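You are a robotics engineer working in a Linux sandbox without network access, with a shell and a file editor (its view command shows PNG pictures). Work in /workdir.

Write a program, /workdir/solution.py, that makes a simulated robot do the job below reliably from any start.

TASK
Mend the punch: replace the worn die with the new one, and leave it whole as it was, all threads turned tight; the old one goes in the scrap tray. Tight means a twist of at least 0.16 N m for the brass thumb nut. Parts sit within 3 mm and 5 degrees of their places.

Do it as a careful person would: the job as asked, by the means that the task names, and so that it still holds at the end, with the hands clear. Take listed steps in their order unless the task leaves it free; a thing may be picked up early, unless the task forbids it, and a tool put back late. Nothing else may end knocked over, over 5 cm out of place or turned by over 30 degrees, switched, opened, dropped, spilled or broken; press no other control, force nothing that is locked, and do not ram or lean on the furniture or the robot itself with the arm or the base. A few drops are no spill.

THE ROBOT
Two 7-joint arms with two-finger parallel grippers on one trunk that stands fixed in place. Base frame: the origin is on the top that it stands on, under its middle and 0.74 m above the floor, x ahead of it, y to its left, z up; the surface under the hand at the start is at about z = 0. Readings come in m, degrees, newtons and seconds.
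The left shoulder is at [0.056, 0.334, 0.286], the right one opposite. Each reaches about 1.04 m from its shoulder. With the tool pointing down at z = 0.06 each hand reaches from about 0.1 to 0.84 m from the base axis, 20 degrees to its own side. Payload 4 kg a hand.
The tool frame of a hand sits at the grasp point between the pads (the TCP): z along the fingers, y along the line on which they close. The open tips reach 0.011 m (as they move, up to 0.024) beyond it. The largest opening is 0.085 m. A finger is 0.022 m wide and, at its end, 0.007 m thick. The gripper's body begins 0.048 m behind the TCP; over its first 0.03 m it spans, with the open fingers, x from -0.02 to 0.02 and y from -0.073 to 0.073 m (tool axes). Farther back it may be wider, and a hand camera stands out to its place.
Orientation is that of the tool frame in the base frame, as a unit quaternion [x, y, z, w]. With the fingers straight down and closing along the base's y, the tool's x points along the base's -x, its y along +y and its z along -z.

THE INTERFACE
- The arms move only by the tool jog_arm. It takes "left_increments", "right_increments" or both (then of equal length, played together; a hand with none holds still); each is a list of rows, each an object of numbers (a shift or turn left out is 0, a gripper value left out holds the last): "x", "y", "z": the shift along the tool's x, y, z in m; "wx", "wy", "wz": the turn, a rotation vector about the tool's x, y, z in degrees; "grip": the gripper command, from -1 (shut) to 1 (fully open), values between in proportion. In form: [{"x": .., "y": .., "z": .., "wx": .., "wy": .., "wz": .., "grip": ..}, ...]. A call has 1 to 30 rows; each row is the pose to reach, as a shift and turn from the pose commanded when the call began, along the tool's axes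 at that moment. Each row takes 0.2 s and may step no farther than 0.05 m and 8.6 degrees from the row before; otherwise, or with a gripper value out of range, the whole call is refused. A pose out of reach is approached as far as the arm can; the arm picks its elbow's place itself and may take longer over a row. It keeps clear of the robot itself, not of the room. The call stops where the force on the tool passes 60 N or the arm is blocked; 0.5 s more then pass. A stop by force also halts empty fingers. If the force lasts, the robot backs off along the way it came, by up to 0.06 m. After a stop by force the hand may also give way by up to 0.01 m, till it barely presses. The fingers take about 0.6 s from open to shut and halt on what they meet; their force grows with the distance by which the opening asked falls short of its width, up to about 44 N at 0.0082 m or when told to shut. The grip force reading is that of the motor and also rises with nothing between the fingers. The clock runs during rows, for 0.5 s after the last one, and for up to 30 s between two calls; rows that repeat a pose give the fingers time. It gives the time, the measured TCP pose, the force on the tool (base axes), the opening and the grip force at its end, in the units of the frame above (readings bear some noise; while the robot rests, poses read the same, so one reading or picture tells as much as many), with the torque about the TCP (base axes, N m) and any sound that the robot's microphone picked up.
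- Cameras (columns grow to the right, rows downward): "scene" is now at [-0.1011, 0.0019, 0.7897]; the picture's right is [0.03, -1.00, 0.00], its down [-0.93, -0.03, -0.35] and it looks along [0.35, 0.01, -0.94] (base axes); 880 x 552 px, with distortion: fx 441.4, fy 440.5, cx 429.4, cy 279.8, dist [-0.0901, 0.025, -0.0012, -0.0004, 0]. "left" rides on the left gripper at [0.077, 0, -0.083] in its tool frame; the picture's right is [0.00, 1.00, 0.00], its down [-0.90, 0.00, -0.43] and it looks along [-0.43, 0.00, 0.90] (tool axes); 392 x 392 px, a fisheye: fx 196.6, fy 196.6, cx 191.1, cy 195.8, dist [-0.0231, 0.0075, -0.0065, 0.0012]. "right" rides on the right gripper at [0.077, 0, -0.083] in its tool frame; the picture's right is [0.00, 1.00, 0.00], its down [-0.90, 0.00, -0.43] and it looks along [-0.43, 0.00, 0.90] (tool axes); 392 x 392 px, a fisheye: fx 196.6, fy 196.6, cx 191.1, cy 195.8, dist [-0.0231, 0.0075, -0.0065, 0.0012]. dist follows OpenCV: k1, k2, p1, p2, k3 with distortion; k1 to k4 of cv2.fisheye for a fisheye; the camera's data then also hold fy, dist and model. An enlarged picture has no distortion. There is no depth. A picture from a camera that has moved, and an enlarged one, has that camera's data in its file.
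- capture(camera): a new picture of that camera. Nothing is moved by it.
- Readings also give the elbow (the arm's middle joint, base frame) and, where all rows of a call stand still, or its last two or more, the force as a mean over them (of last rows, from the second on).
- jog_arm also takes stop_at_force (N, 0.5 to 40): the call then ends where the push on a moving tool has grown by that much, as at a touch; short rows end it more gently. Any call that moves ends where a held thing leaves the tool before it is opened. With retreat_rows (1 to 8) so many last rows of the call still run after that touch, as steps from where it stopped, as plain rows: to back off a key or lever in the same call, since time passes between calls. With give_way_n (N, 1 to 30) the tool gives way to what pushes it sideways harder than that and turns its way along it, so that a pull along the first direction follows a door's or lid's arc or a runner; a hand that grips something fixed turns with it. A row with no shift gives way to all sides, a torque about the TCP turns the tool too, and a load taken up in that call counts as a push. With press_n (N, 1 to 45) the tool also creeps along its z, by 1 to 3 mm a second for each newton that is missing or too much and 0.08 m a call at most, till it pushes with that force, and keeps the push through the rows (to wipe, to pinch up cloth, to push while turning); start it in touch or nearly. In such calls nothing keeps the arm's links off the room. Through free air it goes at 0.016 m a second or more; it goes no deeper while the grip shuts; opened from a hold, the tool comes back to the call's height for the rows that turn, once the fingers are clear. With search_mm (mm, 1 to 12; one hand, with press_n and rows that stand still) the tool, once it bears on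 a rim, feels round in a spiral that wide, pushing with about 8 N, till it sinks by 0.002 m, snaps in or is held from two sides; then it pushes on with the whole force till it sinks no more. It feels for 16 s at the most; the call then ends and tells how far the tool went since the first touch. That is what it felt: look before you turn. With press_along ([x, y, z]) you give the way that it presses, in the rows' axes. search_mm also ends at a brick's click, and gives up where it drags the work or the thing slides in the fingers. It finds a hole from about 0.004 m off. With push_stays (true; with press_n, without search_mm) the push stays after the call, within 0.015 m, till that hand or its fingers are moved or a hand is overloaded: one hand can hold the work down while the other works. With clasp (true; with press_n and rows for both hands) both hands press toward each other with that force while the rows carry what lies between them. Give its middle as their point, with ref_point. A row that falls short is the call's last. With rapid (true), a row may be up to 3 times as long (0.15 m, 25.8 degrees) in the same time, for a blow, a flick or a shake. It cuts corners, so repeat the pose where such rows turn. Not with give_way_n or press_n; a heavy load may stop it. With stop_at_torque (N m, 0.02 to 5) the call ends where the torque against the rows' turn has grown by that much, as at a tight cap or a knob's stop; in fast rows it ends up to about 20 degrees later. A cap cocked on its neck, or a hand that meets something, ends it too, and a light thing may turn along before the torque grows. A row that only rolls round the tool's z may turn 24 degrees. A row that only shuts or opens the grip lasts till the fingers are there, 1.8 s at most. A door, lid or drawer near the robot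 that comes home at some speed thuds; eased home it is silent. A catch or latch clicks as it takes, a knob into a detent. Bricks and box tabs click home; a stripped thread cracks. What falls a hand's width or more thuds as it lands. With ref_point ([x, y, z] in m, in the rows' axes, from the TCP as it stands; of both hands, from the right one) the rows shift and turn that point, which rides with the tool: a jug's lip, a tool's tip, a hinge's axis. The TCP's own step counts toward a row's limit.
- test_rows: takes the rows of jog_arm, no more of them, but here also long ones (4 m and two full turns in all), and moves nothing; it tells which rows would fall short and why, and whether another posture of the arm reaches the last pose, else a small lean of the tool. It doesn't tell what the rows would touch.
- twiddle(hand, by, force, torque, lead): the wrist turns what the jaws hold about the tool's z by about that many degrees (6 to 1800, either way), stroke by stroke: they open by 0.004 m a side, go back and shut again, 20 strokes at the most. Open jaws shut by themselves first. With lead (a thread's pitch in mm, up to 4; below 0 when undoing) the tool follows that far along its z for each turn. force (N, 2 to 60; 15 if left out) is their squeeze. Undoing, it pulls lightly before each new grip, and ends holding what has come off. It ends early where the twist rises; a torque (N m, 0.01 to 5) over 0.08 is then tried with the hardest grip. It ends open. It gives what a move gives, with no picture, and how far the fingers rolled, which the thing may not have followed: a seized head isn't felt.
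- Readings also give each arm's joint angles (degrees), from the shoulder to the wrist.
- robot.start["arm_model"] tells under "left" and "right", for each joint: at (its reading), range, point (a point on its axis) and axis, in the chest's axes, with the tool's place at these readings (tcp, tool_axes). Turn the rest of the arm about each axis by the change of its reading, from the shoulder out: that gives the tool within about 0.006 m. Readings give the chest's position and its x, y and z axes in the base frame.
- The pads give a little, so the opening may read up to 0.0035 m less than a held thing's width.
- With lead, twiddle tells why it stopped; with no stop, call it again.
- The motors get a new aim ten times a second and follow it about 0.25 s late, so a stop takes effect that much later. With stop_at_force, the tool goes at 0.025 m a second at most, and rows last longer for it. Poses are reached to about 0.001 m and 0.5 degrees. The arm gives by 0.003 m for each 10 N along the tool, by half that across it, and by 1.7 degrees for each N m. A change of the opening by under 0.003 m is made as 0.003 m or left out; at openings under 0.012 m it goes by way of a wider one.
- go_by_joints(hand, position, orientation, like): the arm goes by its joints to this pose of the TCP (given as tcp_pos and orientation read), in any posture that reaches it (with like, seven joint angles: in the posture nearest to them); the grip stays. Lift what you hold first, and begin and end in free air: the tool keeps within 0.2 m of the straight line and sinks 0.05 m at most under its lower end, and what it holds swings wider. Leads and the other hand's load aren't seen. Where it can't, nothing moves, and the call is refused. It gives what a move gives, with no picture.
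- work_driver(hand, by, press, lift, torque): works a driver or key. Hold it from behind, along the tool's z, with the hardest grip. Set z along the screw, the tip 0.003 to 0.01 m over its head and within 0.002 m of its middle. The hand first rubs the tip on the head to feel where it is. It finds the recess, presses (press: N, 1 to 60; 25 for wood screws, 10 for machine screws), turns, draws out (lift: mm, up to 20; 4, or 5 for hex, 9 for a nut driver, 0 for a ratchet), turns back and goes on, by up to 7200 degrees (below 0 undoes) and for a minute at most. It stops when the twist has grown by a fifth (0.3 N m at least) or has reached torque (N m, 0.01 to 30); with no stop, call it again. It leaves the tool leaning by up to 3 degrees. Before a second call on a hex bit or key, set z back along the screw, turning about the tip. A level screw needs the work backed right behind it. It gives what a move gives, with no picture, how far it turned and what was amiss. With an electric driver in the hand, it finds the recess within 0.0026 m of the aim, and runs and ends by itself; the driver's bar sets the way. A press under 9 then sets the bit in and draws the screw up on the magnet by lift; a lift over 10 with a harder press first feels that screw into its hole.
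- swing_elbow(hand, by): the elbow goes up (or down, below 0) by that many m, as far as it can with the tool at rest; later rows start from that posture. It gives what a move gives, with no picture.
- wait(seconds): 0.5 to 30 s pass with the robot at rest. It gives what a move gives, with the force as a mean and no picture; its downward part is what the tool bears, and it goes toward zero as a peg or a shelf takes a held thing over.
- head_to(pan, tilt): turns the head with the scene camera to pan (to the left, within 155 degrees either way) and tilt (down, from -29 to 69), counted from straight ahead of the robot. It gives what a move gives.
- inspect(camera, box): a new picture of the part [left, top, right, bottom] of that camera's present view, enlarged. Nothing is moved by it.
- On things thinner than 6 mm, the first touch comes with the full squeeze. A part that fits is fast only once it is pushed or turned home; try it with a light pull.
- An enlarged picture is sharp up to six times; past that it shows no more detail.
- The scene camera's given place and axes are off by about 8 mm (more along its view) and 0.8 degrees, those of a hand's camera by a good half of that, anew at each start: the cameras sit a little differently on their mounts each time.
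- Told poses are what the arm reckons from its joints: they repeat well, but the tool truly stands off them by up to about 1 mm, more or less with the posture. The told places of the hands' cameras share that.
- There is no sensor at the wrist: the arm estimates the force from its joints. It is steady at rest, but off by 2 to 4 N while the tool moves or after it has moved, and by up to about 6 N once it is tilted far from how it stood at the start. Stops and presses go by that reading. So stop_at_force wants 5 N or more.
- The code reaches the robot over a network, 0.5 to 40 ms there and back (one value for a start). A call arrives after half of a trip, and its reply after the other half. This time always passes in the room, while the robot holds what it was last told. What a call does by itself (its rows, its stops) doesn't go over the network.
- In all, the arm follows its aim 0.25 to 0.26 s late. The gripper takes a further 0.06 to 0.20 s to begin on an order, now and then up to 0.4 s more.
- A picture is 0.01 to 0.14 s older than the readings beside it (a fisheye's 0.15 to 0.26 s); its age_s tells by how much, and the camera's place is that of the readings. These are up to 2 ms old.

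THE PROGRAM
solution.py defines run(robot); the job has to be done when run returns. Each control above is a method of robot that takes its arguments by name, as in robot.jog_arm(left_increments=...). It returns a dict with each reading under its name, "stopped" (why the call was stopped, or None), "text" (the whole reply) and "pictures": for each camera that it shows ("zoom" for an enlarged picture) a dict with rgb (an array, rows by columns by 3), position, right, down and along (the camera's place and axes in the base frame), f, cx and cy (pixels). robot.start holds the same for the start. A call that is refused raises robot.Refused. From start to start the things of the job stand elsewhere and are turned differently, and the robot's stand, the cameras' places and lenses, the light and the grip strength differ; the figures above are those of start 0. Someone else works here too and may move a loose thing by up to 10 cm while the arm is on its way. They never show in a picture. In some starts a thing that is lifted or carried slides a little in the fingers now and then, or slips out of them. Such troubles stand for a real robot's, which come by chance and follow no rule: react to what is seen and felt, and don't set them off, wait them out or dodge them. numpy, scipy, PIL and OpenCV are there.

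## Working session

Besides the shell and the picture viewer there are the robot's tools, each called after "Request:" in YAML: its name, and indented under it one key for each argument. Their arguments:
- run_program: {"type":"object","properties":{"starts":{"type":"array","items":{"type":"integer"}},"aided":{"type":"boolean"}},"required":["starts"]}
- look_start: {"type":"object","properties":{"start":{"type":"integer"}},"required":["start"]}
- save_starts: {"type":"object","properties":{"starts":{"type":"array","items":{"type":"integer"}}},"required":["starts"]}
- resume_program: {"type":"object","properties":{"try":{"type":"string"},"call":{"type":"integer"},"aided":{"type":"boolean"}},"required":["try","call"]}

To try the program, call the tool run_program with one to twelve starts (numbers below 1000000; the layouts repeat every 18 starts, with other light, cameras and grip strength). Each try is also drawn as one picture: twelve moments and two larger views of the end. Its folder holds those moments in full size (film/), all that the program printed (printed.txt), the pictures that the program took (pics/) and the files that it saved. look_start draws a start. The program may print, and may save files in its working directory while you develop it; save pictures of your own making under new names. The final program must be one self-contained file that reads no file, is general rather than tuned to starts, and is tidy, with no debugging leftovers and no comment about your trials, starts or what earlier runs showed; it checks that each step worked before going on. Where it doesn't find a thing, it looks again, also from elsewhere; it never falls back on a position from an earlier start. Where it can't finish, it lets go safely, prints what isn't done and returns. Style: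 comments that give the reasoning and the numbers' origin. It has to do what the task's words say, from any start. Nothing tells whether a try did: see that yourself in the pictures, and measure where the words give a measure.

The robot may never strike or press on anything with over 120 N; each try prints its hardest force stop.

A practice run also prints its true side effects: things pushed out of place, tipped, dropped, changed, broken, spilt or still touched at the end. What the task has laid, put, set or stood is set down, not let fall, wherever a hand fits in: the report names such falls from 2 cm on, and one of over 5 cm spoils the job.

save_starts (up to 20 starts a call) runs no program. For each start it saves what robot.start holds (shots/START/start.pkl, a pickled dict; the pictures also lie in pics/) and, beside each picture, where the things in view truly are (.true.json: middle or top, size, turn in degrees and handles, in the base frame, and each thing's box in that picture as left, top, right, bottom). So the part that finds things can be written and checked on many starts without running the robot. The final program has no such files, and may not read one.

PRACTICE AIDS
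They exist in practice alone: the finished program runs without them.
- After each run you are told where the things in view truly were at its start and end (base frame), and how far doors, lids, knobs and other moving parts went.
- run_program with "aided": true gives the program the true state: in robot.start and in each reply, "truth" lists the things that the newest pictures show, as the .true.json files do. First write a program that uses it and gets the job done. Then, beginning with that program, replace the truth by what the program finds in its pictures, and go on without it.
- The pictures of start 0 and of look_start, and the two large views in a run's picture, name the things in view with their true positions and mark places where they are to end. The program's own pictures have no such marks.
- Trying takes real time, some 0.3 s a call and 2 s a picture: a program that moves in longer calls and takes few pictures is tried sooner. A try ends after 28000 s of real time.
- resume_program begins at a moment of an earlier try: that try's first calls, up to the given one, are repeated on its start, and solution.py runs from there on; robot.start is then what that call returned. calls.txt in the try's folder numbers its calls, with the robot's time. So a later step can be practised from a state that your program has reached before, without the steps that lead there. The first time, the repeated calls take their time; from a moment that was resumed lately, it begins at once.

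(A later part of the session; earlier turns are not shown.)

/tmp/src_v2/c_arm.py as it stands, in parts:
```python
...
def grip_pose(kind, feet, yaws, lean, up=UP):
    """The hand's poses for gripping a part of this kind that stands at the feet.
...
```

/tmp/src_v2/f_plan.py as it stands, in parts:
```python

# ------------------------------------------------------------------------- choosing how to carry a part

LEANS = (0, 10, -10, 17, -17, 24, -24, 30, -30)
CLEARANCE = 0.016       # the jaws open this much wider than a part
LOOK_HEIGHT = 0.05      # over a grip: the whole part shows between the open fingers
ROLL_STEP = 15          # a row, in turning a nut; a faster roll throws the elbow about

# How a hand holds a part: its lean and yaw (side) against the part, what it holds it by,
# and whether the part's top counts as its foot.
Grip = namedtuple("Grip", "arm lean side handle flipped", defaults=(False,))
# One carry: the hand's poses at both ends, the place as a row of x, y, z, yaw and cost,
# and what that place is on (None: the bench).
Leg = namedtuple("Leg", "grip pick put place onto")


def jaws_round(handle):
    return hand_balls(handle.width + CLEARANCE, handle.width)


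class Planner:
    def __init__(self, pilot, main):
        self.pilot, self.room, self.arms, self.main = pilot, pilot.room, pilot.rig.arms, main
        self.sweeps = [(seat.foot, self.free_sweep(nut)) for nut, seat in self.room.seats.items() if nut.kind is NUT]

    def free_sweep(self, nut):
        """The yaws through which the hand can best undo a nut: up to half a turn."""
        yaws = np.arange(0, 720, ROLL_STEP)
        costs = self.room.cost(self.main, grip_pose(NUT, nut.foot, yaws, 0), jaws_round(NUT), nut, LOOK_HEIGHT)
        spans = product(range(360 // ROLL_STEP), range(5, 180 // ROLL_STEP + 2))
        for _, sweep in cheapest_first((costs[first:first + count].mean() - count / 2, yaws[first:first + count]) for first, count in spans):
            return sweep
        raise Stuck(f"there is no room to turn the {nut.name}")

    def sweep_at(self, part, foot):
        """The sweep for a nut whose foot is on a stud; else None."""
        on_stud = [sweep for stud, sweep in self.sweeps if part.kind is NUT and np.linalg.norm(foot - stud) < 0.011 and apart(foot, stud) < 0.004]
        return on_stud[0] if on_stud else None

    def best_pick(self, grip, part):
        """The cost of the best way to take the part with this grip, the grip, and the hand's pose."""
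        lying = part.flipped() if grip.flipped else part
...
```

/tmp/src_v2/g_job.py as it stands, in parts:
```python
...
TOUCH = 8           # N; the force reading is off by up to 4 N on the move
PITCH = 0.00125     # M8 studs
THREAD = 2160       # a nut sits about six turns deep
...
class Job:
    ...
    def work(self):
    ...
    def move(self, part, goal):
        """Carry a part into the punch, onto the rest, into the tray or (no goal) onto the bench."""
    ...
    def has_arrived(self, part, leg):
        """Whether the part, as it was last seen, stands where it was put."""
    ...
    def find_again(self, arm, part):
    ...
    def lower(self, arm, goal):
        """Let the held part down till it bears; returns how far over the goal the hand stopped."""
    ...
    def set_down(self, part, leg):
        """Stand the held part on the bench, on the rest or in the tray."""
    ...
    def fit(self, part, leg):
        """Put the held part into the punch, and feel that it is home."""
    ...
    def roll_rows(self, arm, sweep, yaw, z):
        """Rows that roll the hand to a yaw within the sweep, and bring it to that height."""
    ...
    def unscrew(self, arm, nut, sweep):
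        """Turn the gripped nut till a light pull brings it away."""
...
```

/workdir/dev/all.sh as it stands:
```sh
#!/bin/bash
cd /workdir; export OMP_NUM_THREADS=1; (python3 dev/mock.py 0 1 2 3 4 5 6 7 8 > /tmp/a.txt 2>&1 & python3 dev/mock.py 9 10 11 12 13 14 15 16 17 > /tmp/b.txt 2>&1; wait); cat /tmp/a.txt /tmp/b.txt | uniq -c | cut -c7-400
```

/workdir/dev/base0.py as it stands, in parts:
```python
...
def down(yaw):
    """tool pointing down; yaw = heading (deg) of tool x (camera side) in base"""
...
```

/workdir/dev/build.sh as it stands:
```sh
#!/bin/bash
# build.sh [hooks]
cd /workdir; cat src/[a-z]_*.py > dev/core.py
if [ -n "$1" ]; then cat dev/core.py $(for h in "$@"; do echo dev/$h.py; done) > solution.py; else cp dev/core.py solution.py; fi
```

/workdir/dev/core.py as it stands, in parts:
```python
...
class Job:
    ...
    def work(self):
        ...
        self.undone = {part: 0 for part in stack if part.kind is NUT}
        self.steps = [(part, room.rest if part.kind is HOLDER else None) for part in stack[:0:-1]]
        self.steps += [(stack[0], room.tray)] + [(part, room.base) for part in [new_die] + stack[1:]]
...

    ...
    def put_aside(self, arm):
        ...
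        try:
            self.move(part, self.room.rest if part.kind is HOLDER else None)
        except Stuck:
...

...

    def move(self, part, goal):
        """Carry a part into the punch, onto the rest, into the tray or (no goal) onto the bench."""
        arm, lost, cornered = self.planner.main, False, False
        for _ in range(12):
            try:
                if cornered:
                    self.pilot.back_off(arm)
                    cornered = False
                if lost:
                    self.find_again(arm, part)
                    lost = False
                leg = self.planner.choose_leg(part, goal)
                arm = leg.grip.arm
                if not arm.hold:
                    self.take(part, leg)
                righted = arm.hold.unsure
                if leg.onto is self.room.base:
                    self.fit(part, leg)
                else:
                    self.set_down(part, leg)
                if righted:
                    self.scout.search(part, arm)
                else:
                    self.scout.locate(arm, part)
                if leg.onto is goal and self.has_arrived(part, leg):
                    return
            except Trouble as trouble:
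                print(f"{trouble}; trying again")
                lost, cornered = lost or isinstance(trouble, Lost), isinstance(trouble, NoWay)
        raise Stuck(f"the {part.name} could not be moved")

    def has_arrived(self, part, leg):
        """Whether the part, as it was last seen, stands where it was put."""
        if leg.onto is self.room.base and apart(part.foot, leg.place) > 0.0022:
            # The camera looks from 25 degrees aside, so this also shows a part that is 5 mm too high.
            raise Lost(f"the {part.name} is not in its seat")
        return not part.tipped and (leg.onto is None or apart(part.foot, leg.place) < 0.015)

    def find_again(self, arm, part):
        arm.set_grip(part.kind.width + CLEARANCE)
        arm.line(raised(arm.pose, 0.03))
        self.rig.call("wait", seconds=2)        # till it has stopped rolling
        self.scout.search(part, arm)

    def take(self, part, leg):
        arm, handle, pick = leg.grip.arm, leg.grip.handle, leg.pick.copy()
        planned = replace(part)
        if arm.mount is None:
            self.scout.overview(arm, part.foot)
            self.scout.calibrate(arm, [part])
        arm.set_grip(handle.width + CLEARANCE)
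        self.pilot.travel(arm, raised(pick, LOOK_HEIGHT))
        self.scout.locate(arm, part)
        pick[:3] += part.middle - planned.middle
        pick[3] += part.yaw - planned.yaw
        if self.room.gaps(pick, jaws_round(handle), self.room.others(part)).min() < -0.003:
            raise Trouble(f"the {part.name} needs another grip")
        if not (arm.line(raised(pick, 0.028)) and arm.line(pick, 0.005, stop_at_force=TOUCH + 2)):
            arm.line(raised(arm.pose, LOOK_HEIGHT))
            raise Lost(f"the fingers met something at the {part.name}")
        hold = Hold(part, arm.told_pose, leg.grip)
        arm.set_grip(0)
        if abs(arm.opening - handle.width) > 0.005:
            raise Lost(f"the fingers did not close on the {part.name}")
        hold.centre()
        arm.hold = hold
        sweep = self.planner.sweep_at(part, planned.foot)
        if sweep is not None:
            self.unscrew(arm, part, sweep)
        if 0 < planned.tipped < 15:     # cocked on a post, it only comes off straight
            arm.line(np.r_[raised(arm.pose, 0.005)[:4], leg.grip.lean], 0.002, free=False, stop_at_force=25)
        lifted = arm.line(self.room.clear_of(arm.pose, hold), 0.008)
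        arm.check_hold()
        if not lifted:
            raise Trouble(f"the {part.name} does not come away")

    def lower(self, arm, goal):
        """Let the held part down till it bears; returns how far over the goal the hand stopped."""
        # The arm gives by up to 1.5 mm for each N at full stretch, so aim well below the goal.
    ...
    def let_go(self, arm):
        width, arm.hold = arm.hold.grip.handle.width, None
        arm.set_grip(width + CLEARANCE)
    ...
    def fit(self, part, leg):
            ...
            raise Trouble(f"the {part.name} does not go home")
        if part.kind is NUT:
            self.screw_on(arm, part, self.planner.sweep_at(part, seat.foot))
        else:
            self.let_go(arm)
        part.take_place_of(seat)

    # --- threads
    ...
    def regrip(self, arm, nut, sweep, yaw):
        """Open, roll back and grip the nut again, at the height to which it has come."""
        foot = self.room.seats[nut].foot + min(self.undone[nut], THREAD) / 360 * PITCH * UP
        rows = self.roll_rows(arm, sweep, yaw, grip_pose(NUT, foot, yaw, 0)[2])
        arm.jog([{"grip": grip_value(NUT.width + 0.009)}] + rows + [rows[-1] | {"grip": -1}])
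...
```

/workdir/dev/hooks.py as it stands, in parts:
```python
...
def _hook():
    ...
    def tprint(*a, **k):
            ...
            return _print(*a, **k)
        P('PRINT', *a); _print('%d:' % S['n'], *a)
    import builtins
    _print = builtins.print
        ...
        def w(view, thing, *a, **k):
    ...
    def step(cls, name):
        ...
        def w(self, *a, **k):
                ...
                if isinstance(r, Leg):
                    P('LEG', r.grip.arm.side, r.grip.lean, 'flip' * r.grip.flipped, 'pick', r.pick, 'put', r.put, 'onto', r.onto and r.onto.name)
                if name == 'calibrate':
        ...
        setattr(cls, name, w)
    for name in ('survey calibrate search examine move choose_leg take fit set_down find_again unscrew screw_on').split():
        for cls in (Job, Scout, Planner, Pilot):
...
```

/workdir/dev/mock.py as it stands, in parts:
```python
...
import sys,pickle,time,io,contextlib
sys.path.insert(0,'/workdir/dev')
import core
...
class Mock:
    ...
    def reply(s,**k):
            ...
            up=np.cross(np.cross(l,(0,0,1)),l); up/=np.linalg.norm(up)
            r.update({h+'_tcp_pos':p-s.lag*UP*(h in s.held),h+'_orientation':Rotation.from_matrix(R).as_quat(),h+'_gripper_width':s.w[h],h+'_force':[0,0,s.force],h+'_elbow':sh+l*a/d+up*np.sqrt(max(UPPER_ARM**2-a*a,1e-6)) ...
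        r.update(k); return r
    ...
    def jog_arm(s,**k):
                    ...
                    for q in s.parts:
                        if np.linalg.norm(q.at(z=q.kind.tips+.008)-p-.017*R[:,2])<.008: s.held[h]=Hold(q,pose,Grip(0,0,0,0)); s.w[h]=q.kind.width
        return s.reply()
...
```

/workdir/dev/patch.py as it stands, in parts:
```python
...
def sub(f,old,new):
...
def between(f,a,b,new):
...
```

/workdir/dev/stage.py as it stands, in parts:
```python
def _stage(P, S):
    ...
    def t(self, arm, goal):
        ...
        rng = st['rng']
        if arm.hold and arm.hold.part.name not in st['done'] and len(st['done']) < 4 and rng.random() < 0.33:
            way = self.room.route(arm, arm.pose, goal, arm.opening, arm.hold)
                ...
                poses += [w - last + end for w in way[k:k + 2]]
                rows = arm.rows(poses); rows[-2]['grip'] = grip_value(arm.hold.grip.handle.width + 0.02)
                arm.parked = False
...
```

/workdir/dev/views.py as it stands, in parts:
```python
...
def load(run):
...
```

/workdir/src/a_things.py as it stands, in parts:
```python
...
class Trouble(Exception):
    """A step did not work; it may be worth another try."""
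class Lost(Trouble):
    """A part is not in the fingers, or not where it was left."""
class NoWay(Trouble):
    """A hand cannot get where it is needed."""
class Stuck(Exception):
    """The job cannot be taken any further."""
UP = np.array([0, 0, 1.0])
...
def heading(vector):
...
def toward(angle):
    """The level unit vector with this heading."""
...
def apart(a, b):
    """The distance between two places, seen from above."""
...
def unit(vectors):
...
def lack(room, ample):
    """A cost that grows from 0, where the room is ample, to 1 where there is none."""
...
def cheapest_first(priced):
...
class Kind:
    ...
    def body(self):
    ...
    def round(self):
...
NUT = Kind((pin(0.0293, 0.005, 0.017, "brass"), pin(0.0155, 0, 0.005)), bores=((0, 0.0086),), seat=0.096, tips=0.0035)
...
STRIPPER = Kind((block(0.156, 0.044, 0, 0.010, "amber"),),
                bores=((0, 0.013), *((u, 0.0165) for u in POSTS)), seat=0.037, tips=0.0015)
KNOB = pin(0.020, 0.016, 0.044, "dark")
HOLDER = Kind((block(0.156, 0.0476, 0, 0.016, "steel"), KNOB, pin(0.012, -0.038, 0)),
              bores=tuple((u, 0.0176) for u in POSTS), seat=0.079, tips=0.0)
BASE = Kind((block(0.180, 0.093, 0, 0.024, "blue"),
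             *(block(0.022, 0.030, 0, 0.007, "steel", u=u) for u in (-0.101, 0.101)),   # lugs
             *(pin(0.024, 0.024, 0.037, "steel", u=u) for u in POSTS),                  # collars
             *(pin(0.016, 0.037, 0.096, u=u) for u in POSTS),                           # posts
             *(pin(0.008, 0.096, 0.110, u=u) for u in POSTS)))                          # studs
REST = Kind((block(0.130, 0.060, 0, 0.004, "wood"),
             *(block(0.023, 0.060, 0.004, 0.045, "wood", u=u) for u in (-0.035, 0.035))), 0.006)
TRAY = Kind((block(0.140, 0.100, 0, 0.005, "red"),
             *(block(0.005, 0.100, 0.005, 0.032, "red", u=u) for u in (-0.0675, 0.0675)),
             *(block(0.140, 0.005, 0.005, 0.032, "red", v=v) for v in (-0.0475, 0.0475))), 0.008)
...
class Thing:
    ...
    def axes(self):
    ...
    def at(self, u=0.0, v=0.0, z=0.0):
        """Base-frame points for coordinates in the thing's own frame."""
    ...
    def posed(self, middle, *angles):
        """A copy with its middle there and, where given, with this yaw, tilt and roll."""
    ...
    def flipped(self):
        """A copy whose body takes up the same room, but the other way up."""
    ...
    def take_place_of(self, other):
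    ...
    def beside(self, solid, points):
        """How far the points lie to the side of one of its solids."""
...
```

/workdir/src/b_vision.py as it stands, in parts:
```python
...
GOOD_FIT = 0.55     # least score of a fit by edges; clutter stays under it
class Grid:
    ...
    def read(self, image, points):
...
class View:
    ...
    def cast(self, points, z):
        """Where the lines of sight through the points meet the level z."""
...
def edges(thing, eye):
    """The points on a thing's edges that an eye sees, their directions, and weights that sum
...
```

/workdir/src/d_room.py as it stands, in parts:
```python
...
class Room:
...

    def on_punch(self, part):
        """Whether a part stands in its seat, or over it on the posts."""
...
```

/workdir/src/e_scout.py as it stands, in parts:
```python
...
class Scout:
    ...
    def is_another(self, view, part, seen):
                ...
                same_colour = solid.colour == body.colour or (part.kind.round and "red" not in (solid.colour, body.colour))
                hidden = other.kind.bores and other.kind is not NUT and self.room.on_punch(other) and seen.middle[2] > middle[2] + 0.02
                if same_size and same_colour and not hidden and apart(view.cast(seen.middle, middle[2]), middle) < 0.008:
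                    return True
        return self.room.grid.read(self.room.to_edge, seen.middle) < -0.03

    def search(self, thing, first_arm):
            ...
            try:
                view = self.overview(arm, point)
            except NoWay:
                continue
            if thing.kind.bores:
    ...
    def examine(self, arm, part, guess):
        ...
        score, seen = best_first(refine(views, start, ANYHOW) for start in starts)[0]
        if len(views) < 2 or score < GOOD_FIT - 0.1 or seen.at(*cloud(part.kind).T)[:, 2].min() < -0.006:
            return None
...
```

```bash
cd /workdir; python3 - <<'E'
import sys; sys.path.insert(0,'/workdir/dev')
from patch import *
between('e_scout','''                hidden = other.kind.bores and''','''        return self.room.grid.read(self.room.to_edge, seen.middle)''','''                # One view tells the line of sight well, but the height only roughly.
                same_place = apart(view.cast(seen.middle, middle[2]), middle) < 0.008 and abs(seen.middle[2] - middle[2]) < 0.035
                if same_size and same_colour and same_place:
                    return True
''')
sub('e_scout','''            try:
                view = self.overview(arm, point)
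''','''            self.set_up(arm, thing)
            try:
                view = self.overview(arm, point)
''')
sub('e_scout','''        if len(views) < 2 or score < GOOD_FIT - 0.1 or''','''        if part.kind is NUT:
            # Boss up, a nut has all the edges of an upright one and fits both ways about alike.
            # Upright, it meets only some 70 % as much of the other way's edges.
            other_score, other = refine(views, seen.flipped(), ANYHOW)
            seen = other if other_score > score * (1 - 0.16 * seen.axes[2, 2]) else seen
        if len(views) < 2 or score < GOOD_FIT - 0.1 or''')
open('/workdir/src/f_plan.py','w').write('''

# ------------------------------------------------------------------------- choosing how to carry a part

LEANS = (0, 10, -10, 17, -17, 24, -24, 30, -30)
STEEP_LEANS = range(-50, 71, 10)    # beyond these the camera or the palm meets the bench
CLEARANCE = 0.016       # the jaws open this much wider than a part
LOOK_HEIGHT = 0.05      # over a grip: the whole part shows between the open fingers
ROLL_STEP = 15          # a row, in turning a nut; a faster roll throws the elbow about
DRAG = 0.04             # far enough to make room for a finger beside a part

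# A way to take a part; the pose is None for a part that is held already.
Pick = namedtuple("Pick", "cost grip pose")
# One carry: the hand's poses at both ends, the place as a row of x, y, z, yaw and cost,
# and what that place is on (None: the bench).
Leg = namedtuple("Leg", "grip pick put place onto")


def jaws_round(kind, width=None):
    return hand_balls(kind.width + CLEARANCE, width or kind.width)


def handles(part):
    """Where the jaws can close on a fallen part: each a point, the line of closing and the width.
    They close level, and turn the part square to them from up to 35 degrees off."""
    kind, middle, (along, across, up) = part.kind, part.middle, part.axes.T
    if kind.round:
        # Gripped nearer one end, it can be stood on the other with the fingers clear of the bench.
        lines = [line for line in toward(heading(up) + np.arange(0, 180, 45)) if abs(line @ up) < 0.2]
        found = [(middle + shift * up, line, kind.width) for line in lines for shift in (-0.009, -0.005, 0.005, 0.009)]
        found += [(middle + rise * UP, up, kind.height) for rise in (0, 0.007)]
    else:
        # By its faces a plate is taken beside its middle, between the knob and a bore.
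        found = [(middle + shift * up, across, kind.width) for shift in (0.001, 0.006)]
        found += [(middle + u * along + 0.004 * UP, up, kind.body.high) for u in (-0.028, 0.028)]
    if kind is HOLDER and 25 < part.tipped < 100:       # tipped farther, the plate overhangs its knob
        found.append((part.at(z=KNOB.high - 0.012), along, 2 * KNOB.radius))
    return [handle for handle in found if abs(handle[1][2]) < np.sin(np.radians(35))]


class Planner:
    def __init__(self, pilot, main):
        self.pilot, self.room, self.arms, self.main = pilot, pilot.room, pilot.rig.arms, main
        self.sweeps = [(seat.foot, self.free_sweep(nut)) for nut, seat in self.room.seats.items() if nut.kind is NUT]

    def free_sweep(self, nut):
        """The yaws through which the hand can best undo a nut: up to half a turn."""
        yaws = np.arange(0, 720, ROLL_STEP)
        poses = poses_for(nut.middle, plain_grip(self.main, NUT).middle, yaws, 0)
        costs = self.room.cost(self.main, poses, jaws_round(NUT), nut, LOOK_HEIGHT)
        spans = [slice(first, first + count) for first in range(360 // ROLL_STEP) for count in range(5, 180 // ROLL_STEP + 2)]
        for _, sweep in cheapest_first((costs[span].mean() - len(yaws[span]) / 2, yaws[span]) for span in spans):
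            return sweep
        raise Stuck(f"there is no room to turn the {nut.name}")

    def sweep_at(self, part, foot):
        """The sweep for a nut whose foot is on a stud; else None."""
        for stud, sweep in self.sweeps:
            if part.kind is NUT and np.linalg.norm(foot - stud) < 0.011 and apart(foot, stud) < 0.004:
                return sweep
        return None

    # --- taking

    def plain_pick(self, grip, part):
        """The best way to take an upright part with this grip."""
        yaws, sweep = np.arange(0, 360, 15) if part.kind.round else [part.yaw + grip.side], self.sweep_at(part, part.foot)
        poses = poses_for(part.middle, grip.middle, yaws if sweep is None else sweep[:1], grip.lean)
        costs = self.room.cost(grip.arm, poses, jaws_round(part.kind), part, LOOK_HEIGHT)
        return Pick(costs.min() + (grip.lean / 14) ** 2 + 12 * (grip.arm is not self.main), grip, poses[costs.argmin()])

    def fallen_picks(self, part):
        """All ways to take a part that is not upright."""
        turns, skews, leans = np.array(list(product((90, 270), (0, 15, -15), STEEP_LEANS))).T
        up = part.axes[:, 2]
        for arm, (point, line, width) in product(self.arms, handles(part)):
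            poses = poses_for(point, (tip_depth(width) - BITE) * UP, heading(line) + turns + skews, leans)
            costs = self.room.cost(arm, poses, jaws_round(part.kind, width), part, LOOK_HEIGHT)
            costs += (leans / 14) ** 2 + np.abs(skews) / 3 + 12 * (arm is not self.main)
            costs += 400 * np.linalg.norm(point - part.middle)
            for cost, pose, skew in cheapest_first(zip(costs, poses, skews)):
                square = pose - (0, 0, 0, skew, 0)
                top = up @ tool_axes(square) * ((0, 1, 0) if abs(line @ up) > 0.5 else (1, 0, 1))
                middle = (part.middle - pose[:3]) @ tool_axes(pose)
                yield Pick(cost, Grip(arm, width, pose[4], square[3] - part.yaw, middle, unit(top)), pose)

    # --- putting down

    def places_on(self, onto, part):
        room = self.room
        if onto is None:
            return room.bench_places(part)
        if onto is room.base:
            return np.array([(*room.seats[part].foot, room.seats[part].yaw, 0)])
        if onto is room.rest:       # it is 12 mm deeper than the holder is wide, and also bears it askew
            return np.array([(*onto.at(0, v, REST.height), onto.yaw + turn + skew, 70 * abs(v) + abs(skew) / 25)
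                             for v, turn, skew in product((0, -0.007, 0.007, -0.014, 0.014), (0, 180), range(-45, 46, 15))])
        return np.array([(*onto.at(u, v, TRAY.body.high), onto.yaw, 60 * np.hypot(u, v))
                         for u in np.linspace(-0.03, 0.03, 5) for v in (-0.012, 0, 0.012)])

    def places_to_lie(self, part):
        """Places for a part on its side, with its top to the right of the yaw,
        where there is room to lean the hand in from that end."""
        places = self.room.bench_places(part, lying=True)
        places[:, 2] = part.kind.width / 2 - part.kind.waist
        ends = places[:, :3] + part.kind.waist * UP + (part.kind.height - part.kind.waist) * toward(places[:, 3] - 90)
        poses = np.array([poses_for(ends, tip_depth(0) * UP, places[:, 3] + turn, lean) for turn, lean in ((-90, -35), (90, 55))])
        places[:, 4] += self.room.cost(self.main, poses, jaws_round(part.kind), part, LOOK_HEIGHT).min(0)
        return places

    def puts(self, grip, lean, part, places):
        """For each place, the cost and the pose of the best way to put the part there at this lean."""
        top, sweep = grip.top(lean), self.sweep_at(part, places[0, :3])
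        sides = -90 - heading(top) if abs(top[2]) < 0.5 else np.arange(0, 360, 15) if part.kind.round else grip.side
        yaws = places[:, 3:4] + sides if sweep is None else sweep[None, -1:]
        poses = poses_for(places[:, None, :3] + part.kind.waist * UP, grip.middle, yaws, lean)
        costs = self.room.cost(grip.arm, poses, jaws_round(part.kind, grip.width), part, LOOK_HEIGHT)
        return costs.min(1) + places[:, 4] + (lean / 14) ** 2, poses[np.arange(len(places)), costs.argmin(1)]

    # --- from end to end

    def best_legs(self, part, pairs, onto, places):
        """The best legs to the places, from pairs of a pick and the hand's lean at the far end."""
        places, legs = places[np.isfinite(places[:, 4])], []
        for pick, lean in pairs if len(places) else ():
            costs, poses = self.puts(pick.grip, lean, part, places)
            # With the best place, take a few that are not its neighbours.
            legs += [(pick.cost + costs[i], Leg(pick.grip, pick.pose, poses[i], places[i], onto))
                     for i in np.argsort(costs)[[0, *range(2, min(len(costs), 30), 9)]]]
        legs = [leg for _, leg in cheapest_first(legs)]
        return legs[:8] + legs[8:40:4] + [leg for leg in legs[8:] if leg.grip.arm is not legs[0].grip.arm][:4]

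    def landings(self, picks, tipped, settle):
        """For each arm and each lean at the far end, the best pick that brings the part there
        tipped by one of these angles, or near enough for it to settle by itself."""
        best = {}
        for pick, lean in product(picks, range(STEEP_LEANS[0], STEEP_LEANS[-1] + 1, 5)):
            off = np.abs(np.degrees(np.arccos(np.clip(pick.grip.top(lean)[2], -1, 1))) - tipped).min()
            off += abs(pick.grip.up[1] * (lean - pick.grip.lean))       # held by its faces, it is to stay level
            if off <= settle:
                best.setdefault((pick.grip.arm, lean), []).append(pick._replace(cost=pick.cost + off / 3))
        return [(cheapest_first(found)[0], lean) for (_, lean), found in best.items()]

    def legs(self, part, goal, hold):
        """Ways to carry an upright part to its goal, the best first; then, for where no one grip
        does at both ends, ways to a place from which another grip does."""
        room = self.room
        grips = [plain_grip(arm, part.kind, *way) for arm in self.arms for way in product(LEANS, (0,) if part.kind.round else (0, 180))]
        # Only the main arm knows the punch well enough. It works there upright;
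        # the holder alone may need a lean, to reach as far as its rest.
        at_punch = [grip for grip in grips if grip.arm is self.main and (grip.lean == 0 or part.kind is HOLDER)]
        picks = [Pick(0, hold.grip, None)] if hold else cheapest_first(
            self.plain_pick(grip, part) for grip in (at_punch if room.on_punch(part) else grips))
        pairs, places = [(pick, pick.grip.lean) for pick in picks], self.places_on(goal, part)
        if goal is None:
            yield from self.best_legs(part, pairs[:3], None, places)
            return
        ends = at_punch if goal is room.base else grips
        tipping = 24 if goal is room.tray else 0        # scrap may be set down on its edge, and settles
        direct = [(pick._replace(cost=pick.cost + abs(end.lean - lean) / 10), end.lean) for (pick, lean), end in product(pairs, ends)
                  if end.arm is pick.grip.arm and end.side == pick.grip.side and abs(end.lean - lean) <= tipping]
        yield from self.best_legs(part, direct, goal, places)
        last = cheapest_first((self.puts(end, end.lean, part, places)[0].min(), end) for end in ends)[:3]
        stops = self.places_on(room.stand_for(part), part)
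        if last and len(stops):
            stops[:, 4] += np.min([cost + self.puts(end, end.lean, part, stops)[0] for cost, end in last], 0)
            yield from self.best_legs(part, pairs[:8], room.stand_for(part), stops)

    def righting_legs(self, part, hold):
        """Ways to stand a fallen part up: the hand leans one way as it takes it, and the other way
        as it puts it down. Then, for where that needs more room or more than a quarter turn,
        ways to lay it on its side in the open."""
        kind, stand = part.kind, self.room.stand_for(part)
        picks = [Pick(0, hold.grip, None)] if hold else list(self.fallen_picks(part))
        # A round part topples from 37 degrees on when it stands, a nut on its rim from 20.
        standing = self.landings(picks, (0, 180 * kind.reversible), 20 if kind.round else 3)
        yield from self.best_legs(part, standing, stand, self.places_on(stand, part))
        yield from self.best_legs(part, self.landings(picks, 90, 10 if kind.round else 3), None, self.places_to_lie(part))

    def choose_leg(self, part, goal):
        """The first way that the robot finds in reach from end to end."""
        room, held = self.room, next((arm.hold for arm in self.arms if arm.hold), None)
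        fallen = held.unsure if held else part.tipped
        for leg in self.righting_legs(part, held) if fallen else self.legs(part, goal, held):
            arm = leg.grip.arm
            ways, start, hold = [], arm.pose, held or Hold(part, leg.pick, leg.grip)
            if not held:
                ways = [room.route(arm, start, raised(leg.pick, LOOK_HEIGHT), part.kind.width + CLEARANCE), [leg.pick]]
                start = room.clear_of(leg.pick, hold)
            ways += [room.route(arm, start, room.clear_of(leg.put, hold), leg.grip.width, hold), [leg.put]]
            if all(way is not None for way in ways):
                self.pilot.make_room_for(arm)
                if arm.can_follow(ways):
                    return leg
        raise NoWay(f"there is no way to carry the {part.name}")

    def choose_drag(self, part):
        """For a part that no grip gets at: an arm, its pose with the shut finger tips on the part,
        and the shift that draws the part out into the open."""
        room, drags = self.room, []
        points = part.at(*cloud(part.kind).T)
        top = np.r_[part.middle[:2], points[:, 2].max()]
        girth = np.pad((points - part.middle)[:, :2] @ tool_axes(np.zeros(5))[:2], ((0, 0), (0, 1)))
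        yaws, leans = np.array(list(product(np.arange(0, 360, 20), range(-30, 31, 15)))).T
        poses = poses_for(top + FINGER_HALF_WIDTH * np.abs(np.sin(np.radians(leans)))[:, None] * UP, tip_depth(0) * UP, yaws, leans)
        for arm, shift in product(self.arms, np.pad(DRAG * toward(np.arange(0, 360, 30)), ((0, 0), (0, 2)))):
            track = np.r_[part.middle, 0, 0] + np.linspace(0.1, 1, 10)[:, None] * shift
            costs = sum(room.cost(arm, ends, hand_balls(0), part, LOOK_HEIGHT) for ends in (poses, poses + shift)) + (leans / 7) ** 2
            costs += 60 * lack(room.gaps(track, girth, room.others(part)), 0.06).sum(1).mean() + 30 * room.edge_cost(track[-1])
            drags.append((costs.min(), arm, poses[costs.argmin()], shift))
        for _, arm, pose, shift in cheapest_first(drags)[:6]:
            way = room.route(arm, arm.pose, raised(pose, LOOK_HEIGHT), 0)
            if way is not None and arm.can_follow([way, [pose], [pose + shift]]):
                return arm, pose, shift
        raise NoWay(f"no hand gets at the {part.name}")
''')
sub('d_room','''    def on_punch(self, part):''','''    def stand_for(self, part):
        """What a part waits on: the holder cannot stand on its punch, the others stand on the bench (None)."""
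        return self.rest if part.kind is HOLDER else None

    def on_punch(self, part):''')
# job
sub('g_job','[(part, room.rest if part.kind is HOLDER else None) for part in stack[:0:-1]]','[(part, room.stand_for(part)) for part in stack[:0:-1]]')
sub('g_job','self.move(part, self.room.rest if part.kind is HOLDER else None)','self.move(part, self.room.stand_for(part))')
between('g_job','    def move(self, part, goal):','    def has_arrived(','''    def move(self, part, goal):
        """Carry a part into the punch, onto the rest, into the tray or (no goal) onto the bench."""
        arm, lost, cornered = self.planner.main, False, 0
        for _ in range(16):
            try:
                if cornered % 2 or (cornered and arm.hold):
                    self.pilot.back_off(arm)
                elif cornered and not lost:
                    if goal is self.room.tray and goal.beside(TRAY.body, part.middle) < -0.01:
                        return      # it has fallen in, and lies where no hand fits
                    lost = self.drag(part)
                if lost:
                    self.find_again(arm, part)
                    lost = False
                leg = self.planner.choose_leg(part, goal)
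                arm = leg.grip.arm
                self.carry(part, leg)
                if leg.onto is goal and self.has_arrived(part, leg):
                    return
                cornered = 0
            except Trouble as trouble:
                print(f"{trouble}; trying again")
                lost, cornered = lost or isinstance(trouble, Lost), cornered + 1 if isinstance(trouble, NoWay) else 0
        raise Stuck(f"the {part.name} could not be moved")

    def carry(self, part, leg):
        """Take the part along one leg, and see how it then stands."""
        arm = leg.grip.arm
        if not arm.hold:
            self.take(part, leg)
        unsure = arm.hold.unsure
        if leg.onto is self.room.base:
            self.fit(part, leg)
        else:
            self.set_down(part, leg)
        if unsure:
            self.scout.search(part, arm)
        else:
            self.scout.locate(arm, part)

''')
between('g_job','    def find_again(','    def lower(','''    def find_again(self, arm, part):
        arm.set_grip(part.kind.width + CLEARANCE)
        arm.line(raised(arm.pose, 0.03))
        self.rig.call("wait", seconds=2)        # till it has stopped rolling
        if part.kind is HOLDER:     # it is heavy enough to have shoved the leaflet aside
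            self.pilot.park(arm)
            self.scout.check_leaflet(self.rig.scene_view(heading(self.room.base.at(v=0.25))))
        self.scout.search(part, arm)

    def drag(self, part):
        """Draw a loose part that is hemmed in out under the finger tips. Returns whether it was touched."""
        if self.room.on_punch(part) or (part.kind is HOLDER and not part.tipped):
            return False
        arm, pose, shift = self.planner.choose_drag(part)
        self.pilot.make_room_for(arm)
        arm.set_grip(0)
        self.pilot.travel(arm, raised(pose, LOOK_HEIGHT))
        if self.lower(arm, pose) > -np.inf:
            arm.line(arm.pose + shift, 0.004, free=False, press_n=TOUCH, press_along=(-tool_axes(arm.pose)[2]).tolist())
            arm.forget_aim()
        arm.line(raised(arm.pose, LOOK_HEIGHT))
        return True

    def take(self, part, leg):
        arm, pick, planned = leg.grip.arm, leg.pick.copy(), replace(part)
        self.scout.set_up(arm)
        arm.set_grip(part.kind.width + CLEARANCE)
        self.pilot.travel(arm, raised(pick, LOOK_HEIGHT))
        if not part.tipped:     # else it has just been measured from three sides
            self.scout.locate(arm, part)
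        pick[:3] += part.middle - planned.middle
        pick[3] += part.yaw - planned.yaw
        before, now = self.room.gaps(np.array([leg.pick, pick]), jaws_round(part.kind), self.room.others(part)).min(1)
        if now < min(before, 0) - 0.003:
            raise Trouble(f"the {part.name} needs another grip")
        if not (arm.line(raised(pick, 0.028)) and arm.line(pick, 0.005, stop_at_force=TOUCH + 2)):
            arm.line(raised(arm.pose, LOOK_HEIGHT))
            raise Lost(f"the fingers met something at the {part.name}")
        hold = Hold(part, arm.told_pose, leg.grip)
        arm.set_grip(0)
        if abs(arm.opening - leg.grip.width) > 0.005:
            raise Lost(f"the fingers did not close on the {part.name}")
        hold.centre()
        arm.hold = hold
        sweep = self.planner.sweep_at(part, planned.foot)
        if sweep is not None:
            self.unscrew(arm, part, sweep)
        if 0 < planned.tipped < 15:     # cocked on a post, it only comes off straight
            straight = np.degrees(np.arcsin(leg.grip.up[0]))
            arm.line(np.r_[raised(arm.pose, 0.005)[:4], straight], 0.002, free=False, stop_at_force=25)
        lifted = arm.line(self.room.clear_of(arm.pose, hold), 0.008)
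        arm.check_hold()
        if not lifted:
            raise Trouble(f"the {part.name} does not come away")

''')
sub('g_job','width, arm.hold = arm.hold.grip.handle.width, None','width, arm.hold = arm.hold.part.kind.width, None')
sub('g_job','''        foot = self.room.seats[nut].foot + min(self.undone[nut], THREAD) / 360 * PITCH * UP
        rows = self.roll_rows(arm, sweep, yaw, grip_pose(NUT, foot, yaw, 0)[2])''','''        middle = self.room.seats[nut].middle + min(self.undone[nut], THREAD) / 360 * PITCH * UP
        rows = self.roll_rows(arm, sweep, yaw, poses_for(middle, plain_grip(arm, NUT).middle, yaw, 0)[2])''')
sub('dev/hooks.py',"r.grip.lean, 'flip' * r.grip.flipped, 'pick'","r.grip.lean, 'w', r.grip.width, 'top', r.grip.top(r.put[4]).round(1), 'pick'")
sub('dev/hooks.py',"choose_leg take fit","choose_leg drag take fit")
sub('dev/stage.py',"arm.hold.grip.handle.width","arm.hold.grip.width")
sub('dev/mock.py',"Grip(0,0,0,0)","None")
sub('dev/mock.py',"h+'_force':[0,0,s.force],","h+'_force':[0,0,s.force],")
E
grep -n "grip_pose\|\.handle\|flipped" src/*.py; dev/build.sh hooks; cat dev/all.sh; time dev/all.sh 2>&1 | cut -c1-260
```

```text
src/a_things.py:222:    def flipped(self):
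src/e_scout.py:220:            other_score, other = refine(views, seen.flipped(), ANYHOW)
src/e_scout.py:225:            seen = seen.flipped()
#!/bin/bash
cd /workdir; export OMP_NUM_THREADS=1; (python3 dev/mock.py 0 1 2 3 4 5 6 7 8 > /tmp/a.txt 2>&1 & python3 dev/mock.py 9 10 11 12 13 14 15 16 17 > /tmp/b.txt 2>&1; wait); cat /tmp/a.txt /tmp/b.txt | uniq -c | cut -c7-400
1 0  nut r0(0.26,0.19)  nut r0(-0.14,0.08)  hol r10(-0.27,0.08)  spr r0(0.16,0.03)  spr r0(0.35,0.21)  str r0(0.30,0.30)  die r0(0.29,0.06)>-10  die r-17(0.42,0.17)* | sim 789 calls 379 pics 50 cpu 25
1 1  nut r0(0.01,0.12)  nut r0(-0.11,0.11)  hol r0(-0.27,0.08)  spr r0(0.24,0.19)  spr r0(-0.18,-0.03)  str r0(0.33,0.25)  die r0(0.29,0.06)>-24  die r-17(0.14,0.10)* | sim 772 calls 377 pics 50 cpu 26
1 2  nut r0(0.15,0.07)  nut r0(-0.16,0.04)  hol r10(-0.27,0.08)  spr r0(0.35,0.21)  spr r0(-0.22,0.20)  str r0(-0.07,-0.11)  die r0(0.29,0.06)>-17 | sim 755 calls 365 pics 48 cpu 24
1 3  nut r0(-0.13,0.12)  nut r0(-0.18,-0.02)  hol r0(-0.27,0.08)  spr r0(-0.04,0.11)  spr r0(-0.21,0.19)  str r0(-0.31,0.21)  die r0(0.27,0.05)>-24  die r-17(0.06,0.11)* | sim 776 calls 378 pics 50 cpu 26
1 4  nut r0(0.12,0.12)  nut r0(-0.13,0.10)  hol r10(-0.27,0.09)  spr r0(0.19,0.19)  spr r0(0.28,0.19)  str r0(0.39,0.20)  die r0(0.29,0.06)>-10 | sim 752 calls 363 pics 48 cpu 26
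1 5  nut l0(0.10,0.13)  nut l0(-0.12,0.11)  hol l0(-0.27,0.09)  spr l0(-0.04,0.13)  spr l0(-0.17,-0.02)  str l0(-0.29,0.28)  die l0(0.26,0.06)>24 | sim 732 calls 360 pics 48 cpu 26
1 6  nut r0(0.14,0.11)  nut r0(-0.17,0.00)  hol r10(-0.27,0.08)  spr r0(0.06,0.11)  spr r0(0.22,0.17)  str r0(0.36,0.26)  die r0(0.29,0.06)>-17 | sim 753 calls 363 pics 48 cpu 26
1 7  nut r0(0.14,0.09)  nut r0(-0.07,0.13)  hol r-10(-0.27,0.09)  spr r0(0.36,0.18)  spr r0(-0.14,0.14)  str r0(0.48,0.12)  die r0(0.29,0.05)>-10 | sim 771 calls 368 pics 48 cpu 27
1 8  nut r0(0.16,0.13)  nut r0(-0.13,0.09)  hol r10(-0.27,0.08)  spr r0(0.29,0.20)  spr r0(0.01,0.12)  str r0(0.39,0.19)  die r0(0.29,0.06)>-10 | sim 752 calls 365 pics 48 cpu 28
1 9  nut r0(0.06,0.13)  nut r0(-0.07,0.12)  hol r10(-0.27,0.08)  spr r0(0.28,0.20)  spr r0(-0.14,0.13)  str r0(0.46,0.14)  die r0(0.29,0.06) | sim 755 calls 365 pics 48 cpu 25
1 10  nut r0(0.16,0.06)  nut r0(-0.13,0.09)  hol r17(-0.27,0.09)  spr r0(0.45,0.13)  spr r0(0.37,0.20)  str r0(0.53,0.07)  die r0(0.29,0.06)the tray is not where it was; trying again
1   die r0(0.29,0.06) | sim 776 calls 370 pics 49 cpu 24
1 11  nut r0(0.15,0.07)  nut r0(-0.18,-0.01)  hol r10(-0.27,0.08)  spr r0(0.38,0.18)  spr r0(-0.14,0.12)  str r0(-0.03,0.11)  die r0(0.29,0.06)>-10 | sim 745 calls 363 pics 48 cpu 24
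1 12  nut r0(0.06,0.13)  nut r0(-0.19,-0.02)  hol r10(-0.27,0.08)  spr r0(0.14,0.09)  spr r0(-0.04,0.15)  str r0(0.22,0.21)  die r0(0.29,0.05)>-17 | sim 755 calls 365 pics 48 cpu 26
1 13  nut r0(0.26,0.14)  nut r0(-0.13,0.11)  hol r10(-0.27,0.08)  spr r0(-0.01,0.12)  spr r0(0.33,0.20)  str r0(0.26,0.27)  die r0(0.17,0.04)the tray is not where it was; trying again
1   die r0(0.15,0.05)  die r-24(0.41,0.16)* | sim 775 calls 380 pics 51 cpu 27
1 14  nut r0(-0.13,0.12)  nut r0(-0.04,0.11)  hol r10(-0.27,0.08)  spr r0(0.37,0.20)  spr r0(0.03,0.12)  str r0(0.47,0.13)  die r0(0.29,0.06) | sim 781 calls 380 pics 48 cpu 26
1 15  nut l0(-0.18,-0.02)  nut l0(-0.29,0.21)  hol l0(-0.27,0.08)  spr l0(-0.38,0.17)  spr l0(-0.14,0.07)  str l0(-0.14,-0.10)  die l0(-0.36,0.26)*  die r-10(0.28,-0.10)  die l17(-0.28,0.30)* | sim 855 calls 427 pics 62 cpu 30
1 16  nut r0(0.09,0.13)  nut r0(-0.15,0.06)  hol r17(-0.27,0.08)  spr r0(0.20,0.18)  spr r0(-0.00,0.11)  str r0(0.29,0.23)  die r0(0.29,0.06) | sim 751 calls 363 pics 48 cpu 28
1 17  nut l0(0.15,0.12)  nut l0(-0.15,0.05)  hol l0(-0.27,0.08)  spr l0(0.07,0.10)  spr l0(-0.22,-0.01)  str l0(-0.03,-0.13)  die l0(0.23,-0.00)>10 | sim 734 calls 362 pics 48 cpu 26
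real	3m55.660s
user	7m40.040s
sys	0m2.480s
```

```bash
cd /workdir; cat > dev/mc.py <<'E'
"""planner coverage for random fallen poses: mc.py seed per_carry layouts..."""
import sys,copy,os,collections
sys.path.insert(0,'/workdir/dev')
from mock import *
def snaps(n):
    f=f'/tmp/snap{n}.pkl'
    m=Mock(n); job=Job(m); main,stack,die=job.scout.survey(); job.planner=Planner(job.pilot,main)
    if not os.path.exists(f):
        S=[]; tr=Pilot.travel
        def t(self,arm,goal):
            if arm.hold:
                way=self.room.route(arm,arm.pose,goal,arm.opening,arm.hold)
                if apart(way[0],way[-1])>.09: S.append((arm.hold.part.name,j2.steps[0][1] and j2.steps[0][1].name,arm.side,way,arm.hold.yaw,{x.name:(x.foot.copy(),x.yaw) for x in self.room.things}))
            return tr(self,arm,goal)
        Pilot.travel=t; j2=Job(Mock(n))
        with contextlib.redirect_stdout(io.StringIO()): j2.work()
        Pilot.travel=tr; pickle.dump(S,open(f,'wb'))
    return m,job,pickle.load(open(f,'rb'))
def rest(p,z=0):
    p.foot=p.foot+(z-p.at(*cloud(p.kind).T)[:,2].min())*UP
def hit(room,p,z):
    P=p.at(*cloud(p.kind).T); P=np.vstack([P,(P+p.middle)/2,(3*P+p.middle)/4])
    return min((t.beside(s,P).min() for t in room.others(p) for s in t.kind.solids if t.foot[2]+s.high>z+.001 and t.foot[2]+s.low<z+.03))<0.001
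def fall(room,p,xy,yaw,rng):
    k=p.kind
    roll=rng.choice({NUT:[0,180,180,90,42],HOLDER:[90,118,58],STRIPPER:[0]}.get(k,[0,90,90]))*rng.choice([-1,1])
    p.yaw,p.tilt,p.roll=(rng.uniform(0,360) if k.round else yaw+rng.normal()*15),0,roll
    d=toward(p.yaw)*rng.choice([-1,1]) if k.round else toward(rng.uniform(0,360))
    far=rng.exponential(.08 if k.round and abs(roll)==90 else .03)
    for i in range(200):
        p.take_place_of(p.posed(np.r_[xy+rng.normal(size=2)*.001*i,0]))
        z=.024 if k.round and room.base.beside(BASE.body,p.middle)<-.003 else .005 if k.round and room.tray.beside(TRAY.body,p.middle)<0 else 0
        rest(p,z)
        if not hit(room,p,z): break
    for i in range(int(far/.002)):
        q=p.posed(p.middle+.002*d)
        if hit(room,q,z) or room.grid.read(room.to_edge,q.middle)<.02 or (z==.024 and room.base.beside(BASE.body,q.middle)>-.003): break
        p.take_place_of(q)
def settle(p,leg):
    h=Hold(p,leg.pick,leg.grip); A=tool_axes(leg.put); up=A@leg.grip.up; mid=leg.put[:3]+A@leg.grip.middle
    if abs(up[2])>.5: p.take_place_of(Thing('',p.kind,leg.place[:3].copy(),leg.place[3]))
    else: p.take_place_of(p.posed(mid,heading(up)+90,0,90)); rest(p)
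def setarm(m,job,side,pose):
    m.f[side]=(pose[:3],tool_axes(pose)); job.rig.call('wait',seconds=1)
    for a in job.rig.arms:
        a.forget_aim()
        if a.side==side: a.parked=False
def setup(m,job,snap,seed):
    name,goal,side,way,hy,T=snap; room=job.room; N={t.name:t for t in room.things}; rng=np.random.default_rng(seed); room.used=[]
    for p in list(room.seats)+[room.tray]: p.take_place_of(Thing('',p.kind,*T[p.name]))
    i=np.argmin(abs(apart(way,way[0])-rng.uniform()*apart(way[0],way[-1]))); w=way[i]
    job.pilot.make_room_for(job.rig.arms[side=='right']); setarm(m,job,side,np.r_[w[:2],.2,w[3],0]); p=N[name]; fall(room,p,w[:2],w[3]+hy,rng)
    return p,goal and N[goal]
def solve(m,job,p,goal):
    out=''
    for i in range(7):
        try:
            leg=job.planner.choose_leg(p,goal); settle(p,leg); setarm(m,job,leg.grip.arm.side,np.r_[leg.put[:2],.2,leg.put[3:]]); out+=' %s%d>%d'%(leg.grip.arm.side[0],leg.pick[4],leg.put[4])+'_'*bool(p.tipped)
            if leg.onto is goal and not p.tipped: return True,out
        except NoWay:
            try: arm,pose,shift=job.planner.choose_drag(p)
            except NoWay: return False,out+' nodrag'
            p.foot=p.foot+shift[:3]; out+=' drag'
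    return False,out
if __name__=='__main__':
    for n in map(int,sys.argv[3:]):
        m,job,S=snaps(n)
        for j,s in enumerate(S):
            for k in range(int(sys.argv[2])):
                seed=int(sys.argv[1])*100000+n*1000+j*10+k; p,goal=setup(m,job,s,seed); room=job.room; o=p.middle-room.base.foot; t=time.time()
                P=p.at(*cloud(p.kind).T); near=sorted((round(1000*x.beside(x.kind.body,P).min()),x.name) for x in room.others(p))[:2]
                d='%d %s roll %d yaw %d at %.2f,%.2f,%.2f %s'%(seed,p.name,p.roll,p.yaw,*p.middle,near)
                ok,out=solve(m,job,p,goal); print('OK' if ok else 'FAIL',d,out,'%.0fs'%(time.time()-t),flush=True)
E
cat > dev/mc.sh <<'E'
#!/bin/bash
cd /workdir; export OMP_NUM_THREADS=1; (python3 dev/mc.py $1 $2 0 1 2 3 4 5 6 7 8 > /tmp/ma.txt 2>&1 & python3 dev/mc.py $1 $2 9 10 11 12 13 14 15 16 17 > /tmp/mb.txt 2>&1; wait); cat /tmp/ma.txt /tmp/mb.txt > /tmp/mc.txt; grep -c OK /tmp/mc.txt; grep -v ^OK /tmp/mc.txt | tr -d "'()" | cut -c1-170
E
chmod +x dev/mc.sh; time dev/mc.sh 1 1
```

```text
Still running in the background as job /tmp/bash_jobs.1000/1f9e192c74c3 (pid 4747).
```

```bash
cat /tmp/bash_jobs.1000/1f9e192c74c3/stdout; grep "^OK.*drag" /tmp/mc.txt | tr -d "'()" | cut -c1-150 | awk '{print $3,$4,$6}' | sort | uniq -c; awk '{print $NF}' /tmp/mc.txt | sort -n | tail -3
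```

```text
256
FAIL 102090 left spring roll -90 yaw 36 at 0.36,0.28,0.01 [45, rest, 50, leaflet]  l30>-40 r10>10 r10>10 r10>10 r10>10 r10>10 r10>10 7s
FAIL 105050 stripper plate roll 0 yaw -45 at 0.23,-0.14,0.00 [5, left nut, 5, right spring]  drag drag drag drag drag drag drag 3s
FAIL 108080 stripper plate roll 0 yaw -76 at 0.35,0.02,0.00 [2, left spring, 14, leaflet]  drag drag drag drag drag drag drag 3s
FAIL 114110 holder plate roll -58 yaw -87 at 0.28,0.25,0.03 [7, right nut, 8, leaflet]  r10>-45 drag drag drag drag drag l17>17 3s
      1 holder plate -118
      1 holder plate 58
      1 left nut -180
      1 left nut 42
      1 left spring 0
      3 right spring 0
      8 stripper plate 0
      1 worn die 90
11s
11s
12s
```

```bash
cd /workdir; python3 - <<'E'
import sys; sys.path.insert(0,'/workdir/dev')
from patch import *
sub('dev/hooks.py',"""        P('PRINT', *a); _print('%d:' % S['n'], *a)""","""        P('PRINT', *a)
        if a[0].startswith('Stopped'): _print('%d:' % S['n'], *a)""")
sub('dev/stage.py',"len(st['done']) < 4 and rng.random() < 0.33","len(st['done']) < 5 and rng.random() < 0.4")
sub('dev/mc.py',"settle(p,leg); setarm","settle(p,leg); job.room.used.append(p.foot); setarm")
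E
cat > dev/ev.sh <<'E'
#!/bin/bash
# events of a run: ev.sh run [from to]
awk -v a=${2:-0} -v b=${3:-9999} '($1>=a && $1<=b)' /workdir/runs/$1/log.txt | awk '/PRINT/{on=1} /> move/{on=0} on' | grep "PRINT\|EXAMINED\|LEG\|> drag\|REFUSED" | sed -e 's/  */ /g' -e 's/^ \([0-9]*\) [0-9.]* /\1 /' -e 's/PRINT //; s/; trying again//; s/\[ /[/g; s/ \]/]/g' -e 's/\(0\.[0-9][0-9][0-9]\)[0-9]/\1/g' -e 's/\([1-9][0-9]*\)\.[0-9]*\([] ]\)/\1\2/g' -e 's/EXAMINED/EX/; s/miss mm //; s/onto //' | cut -c1-150
E
chmod +x dev/ev.sh; dev/build.sh hooks stage
```

```text
(no output)
```

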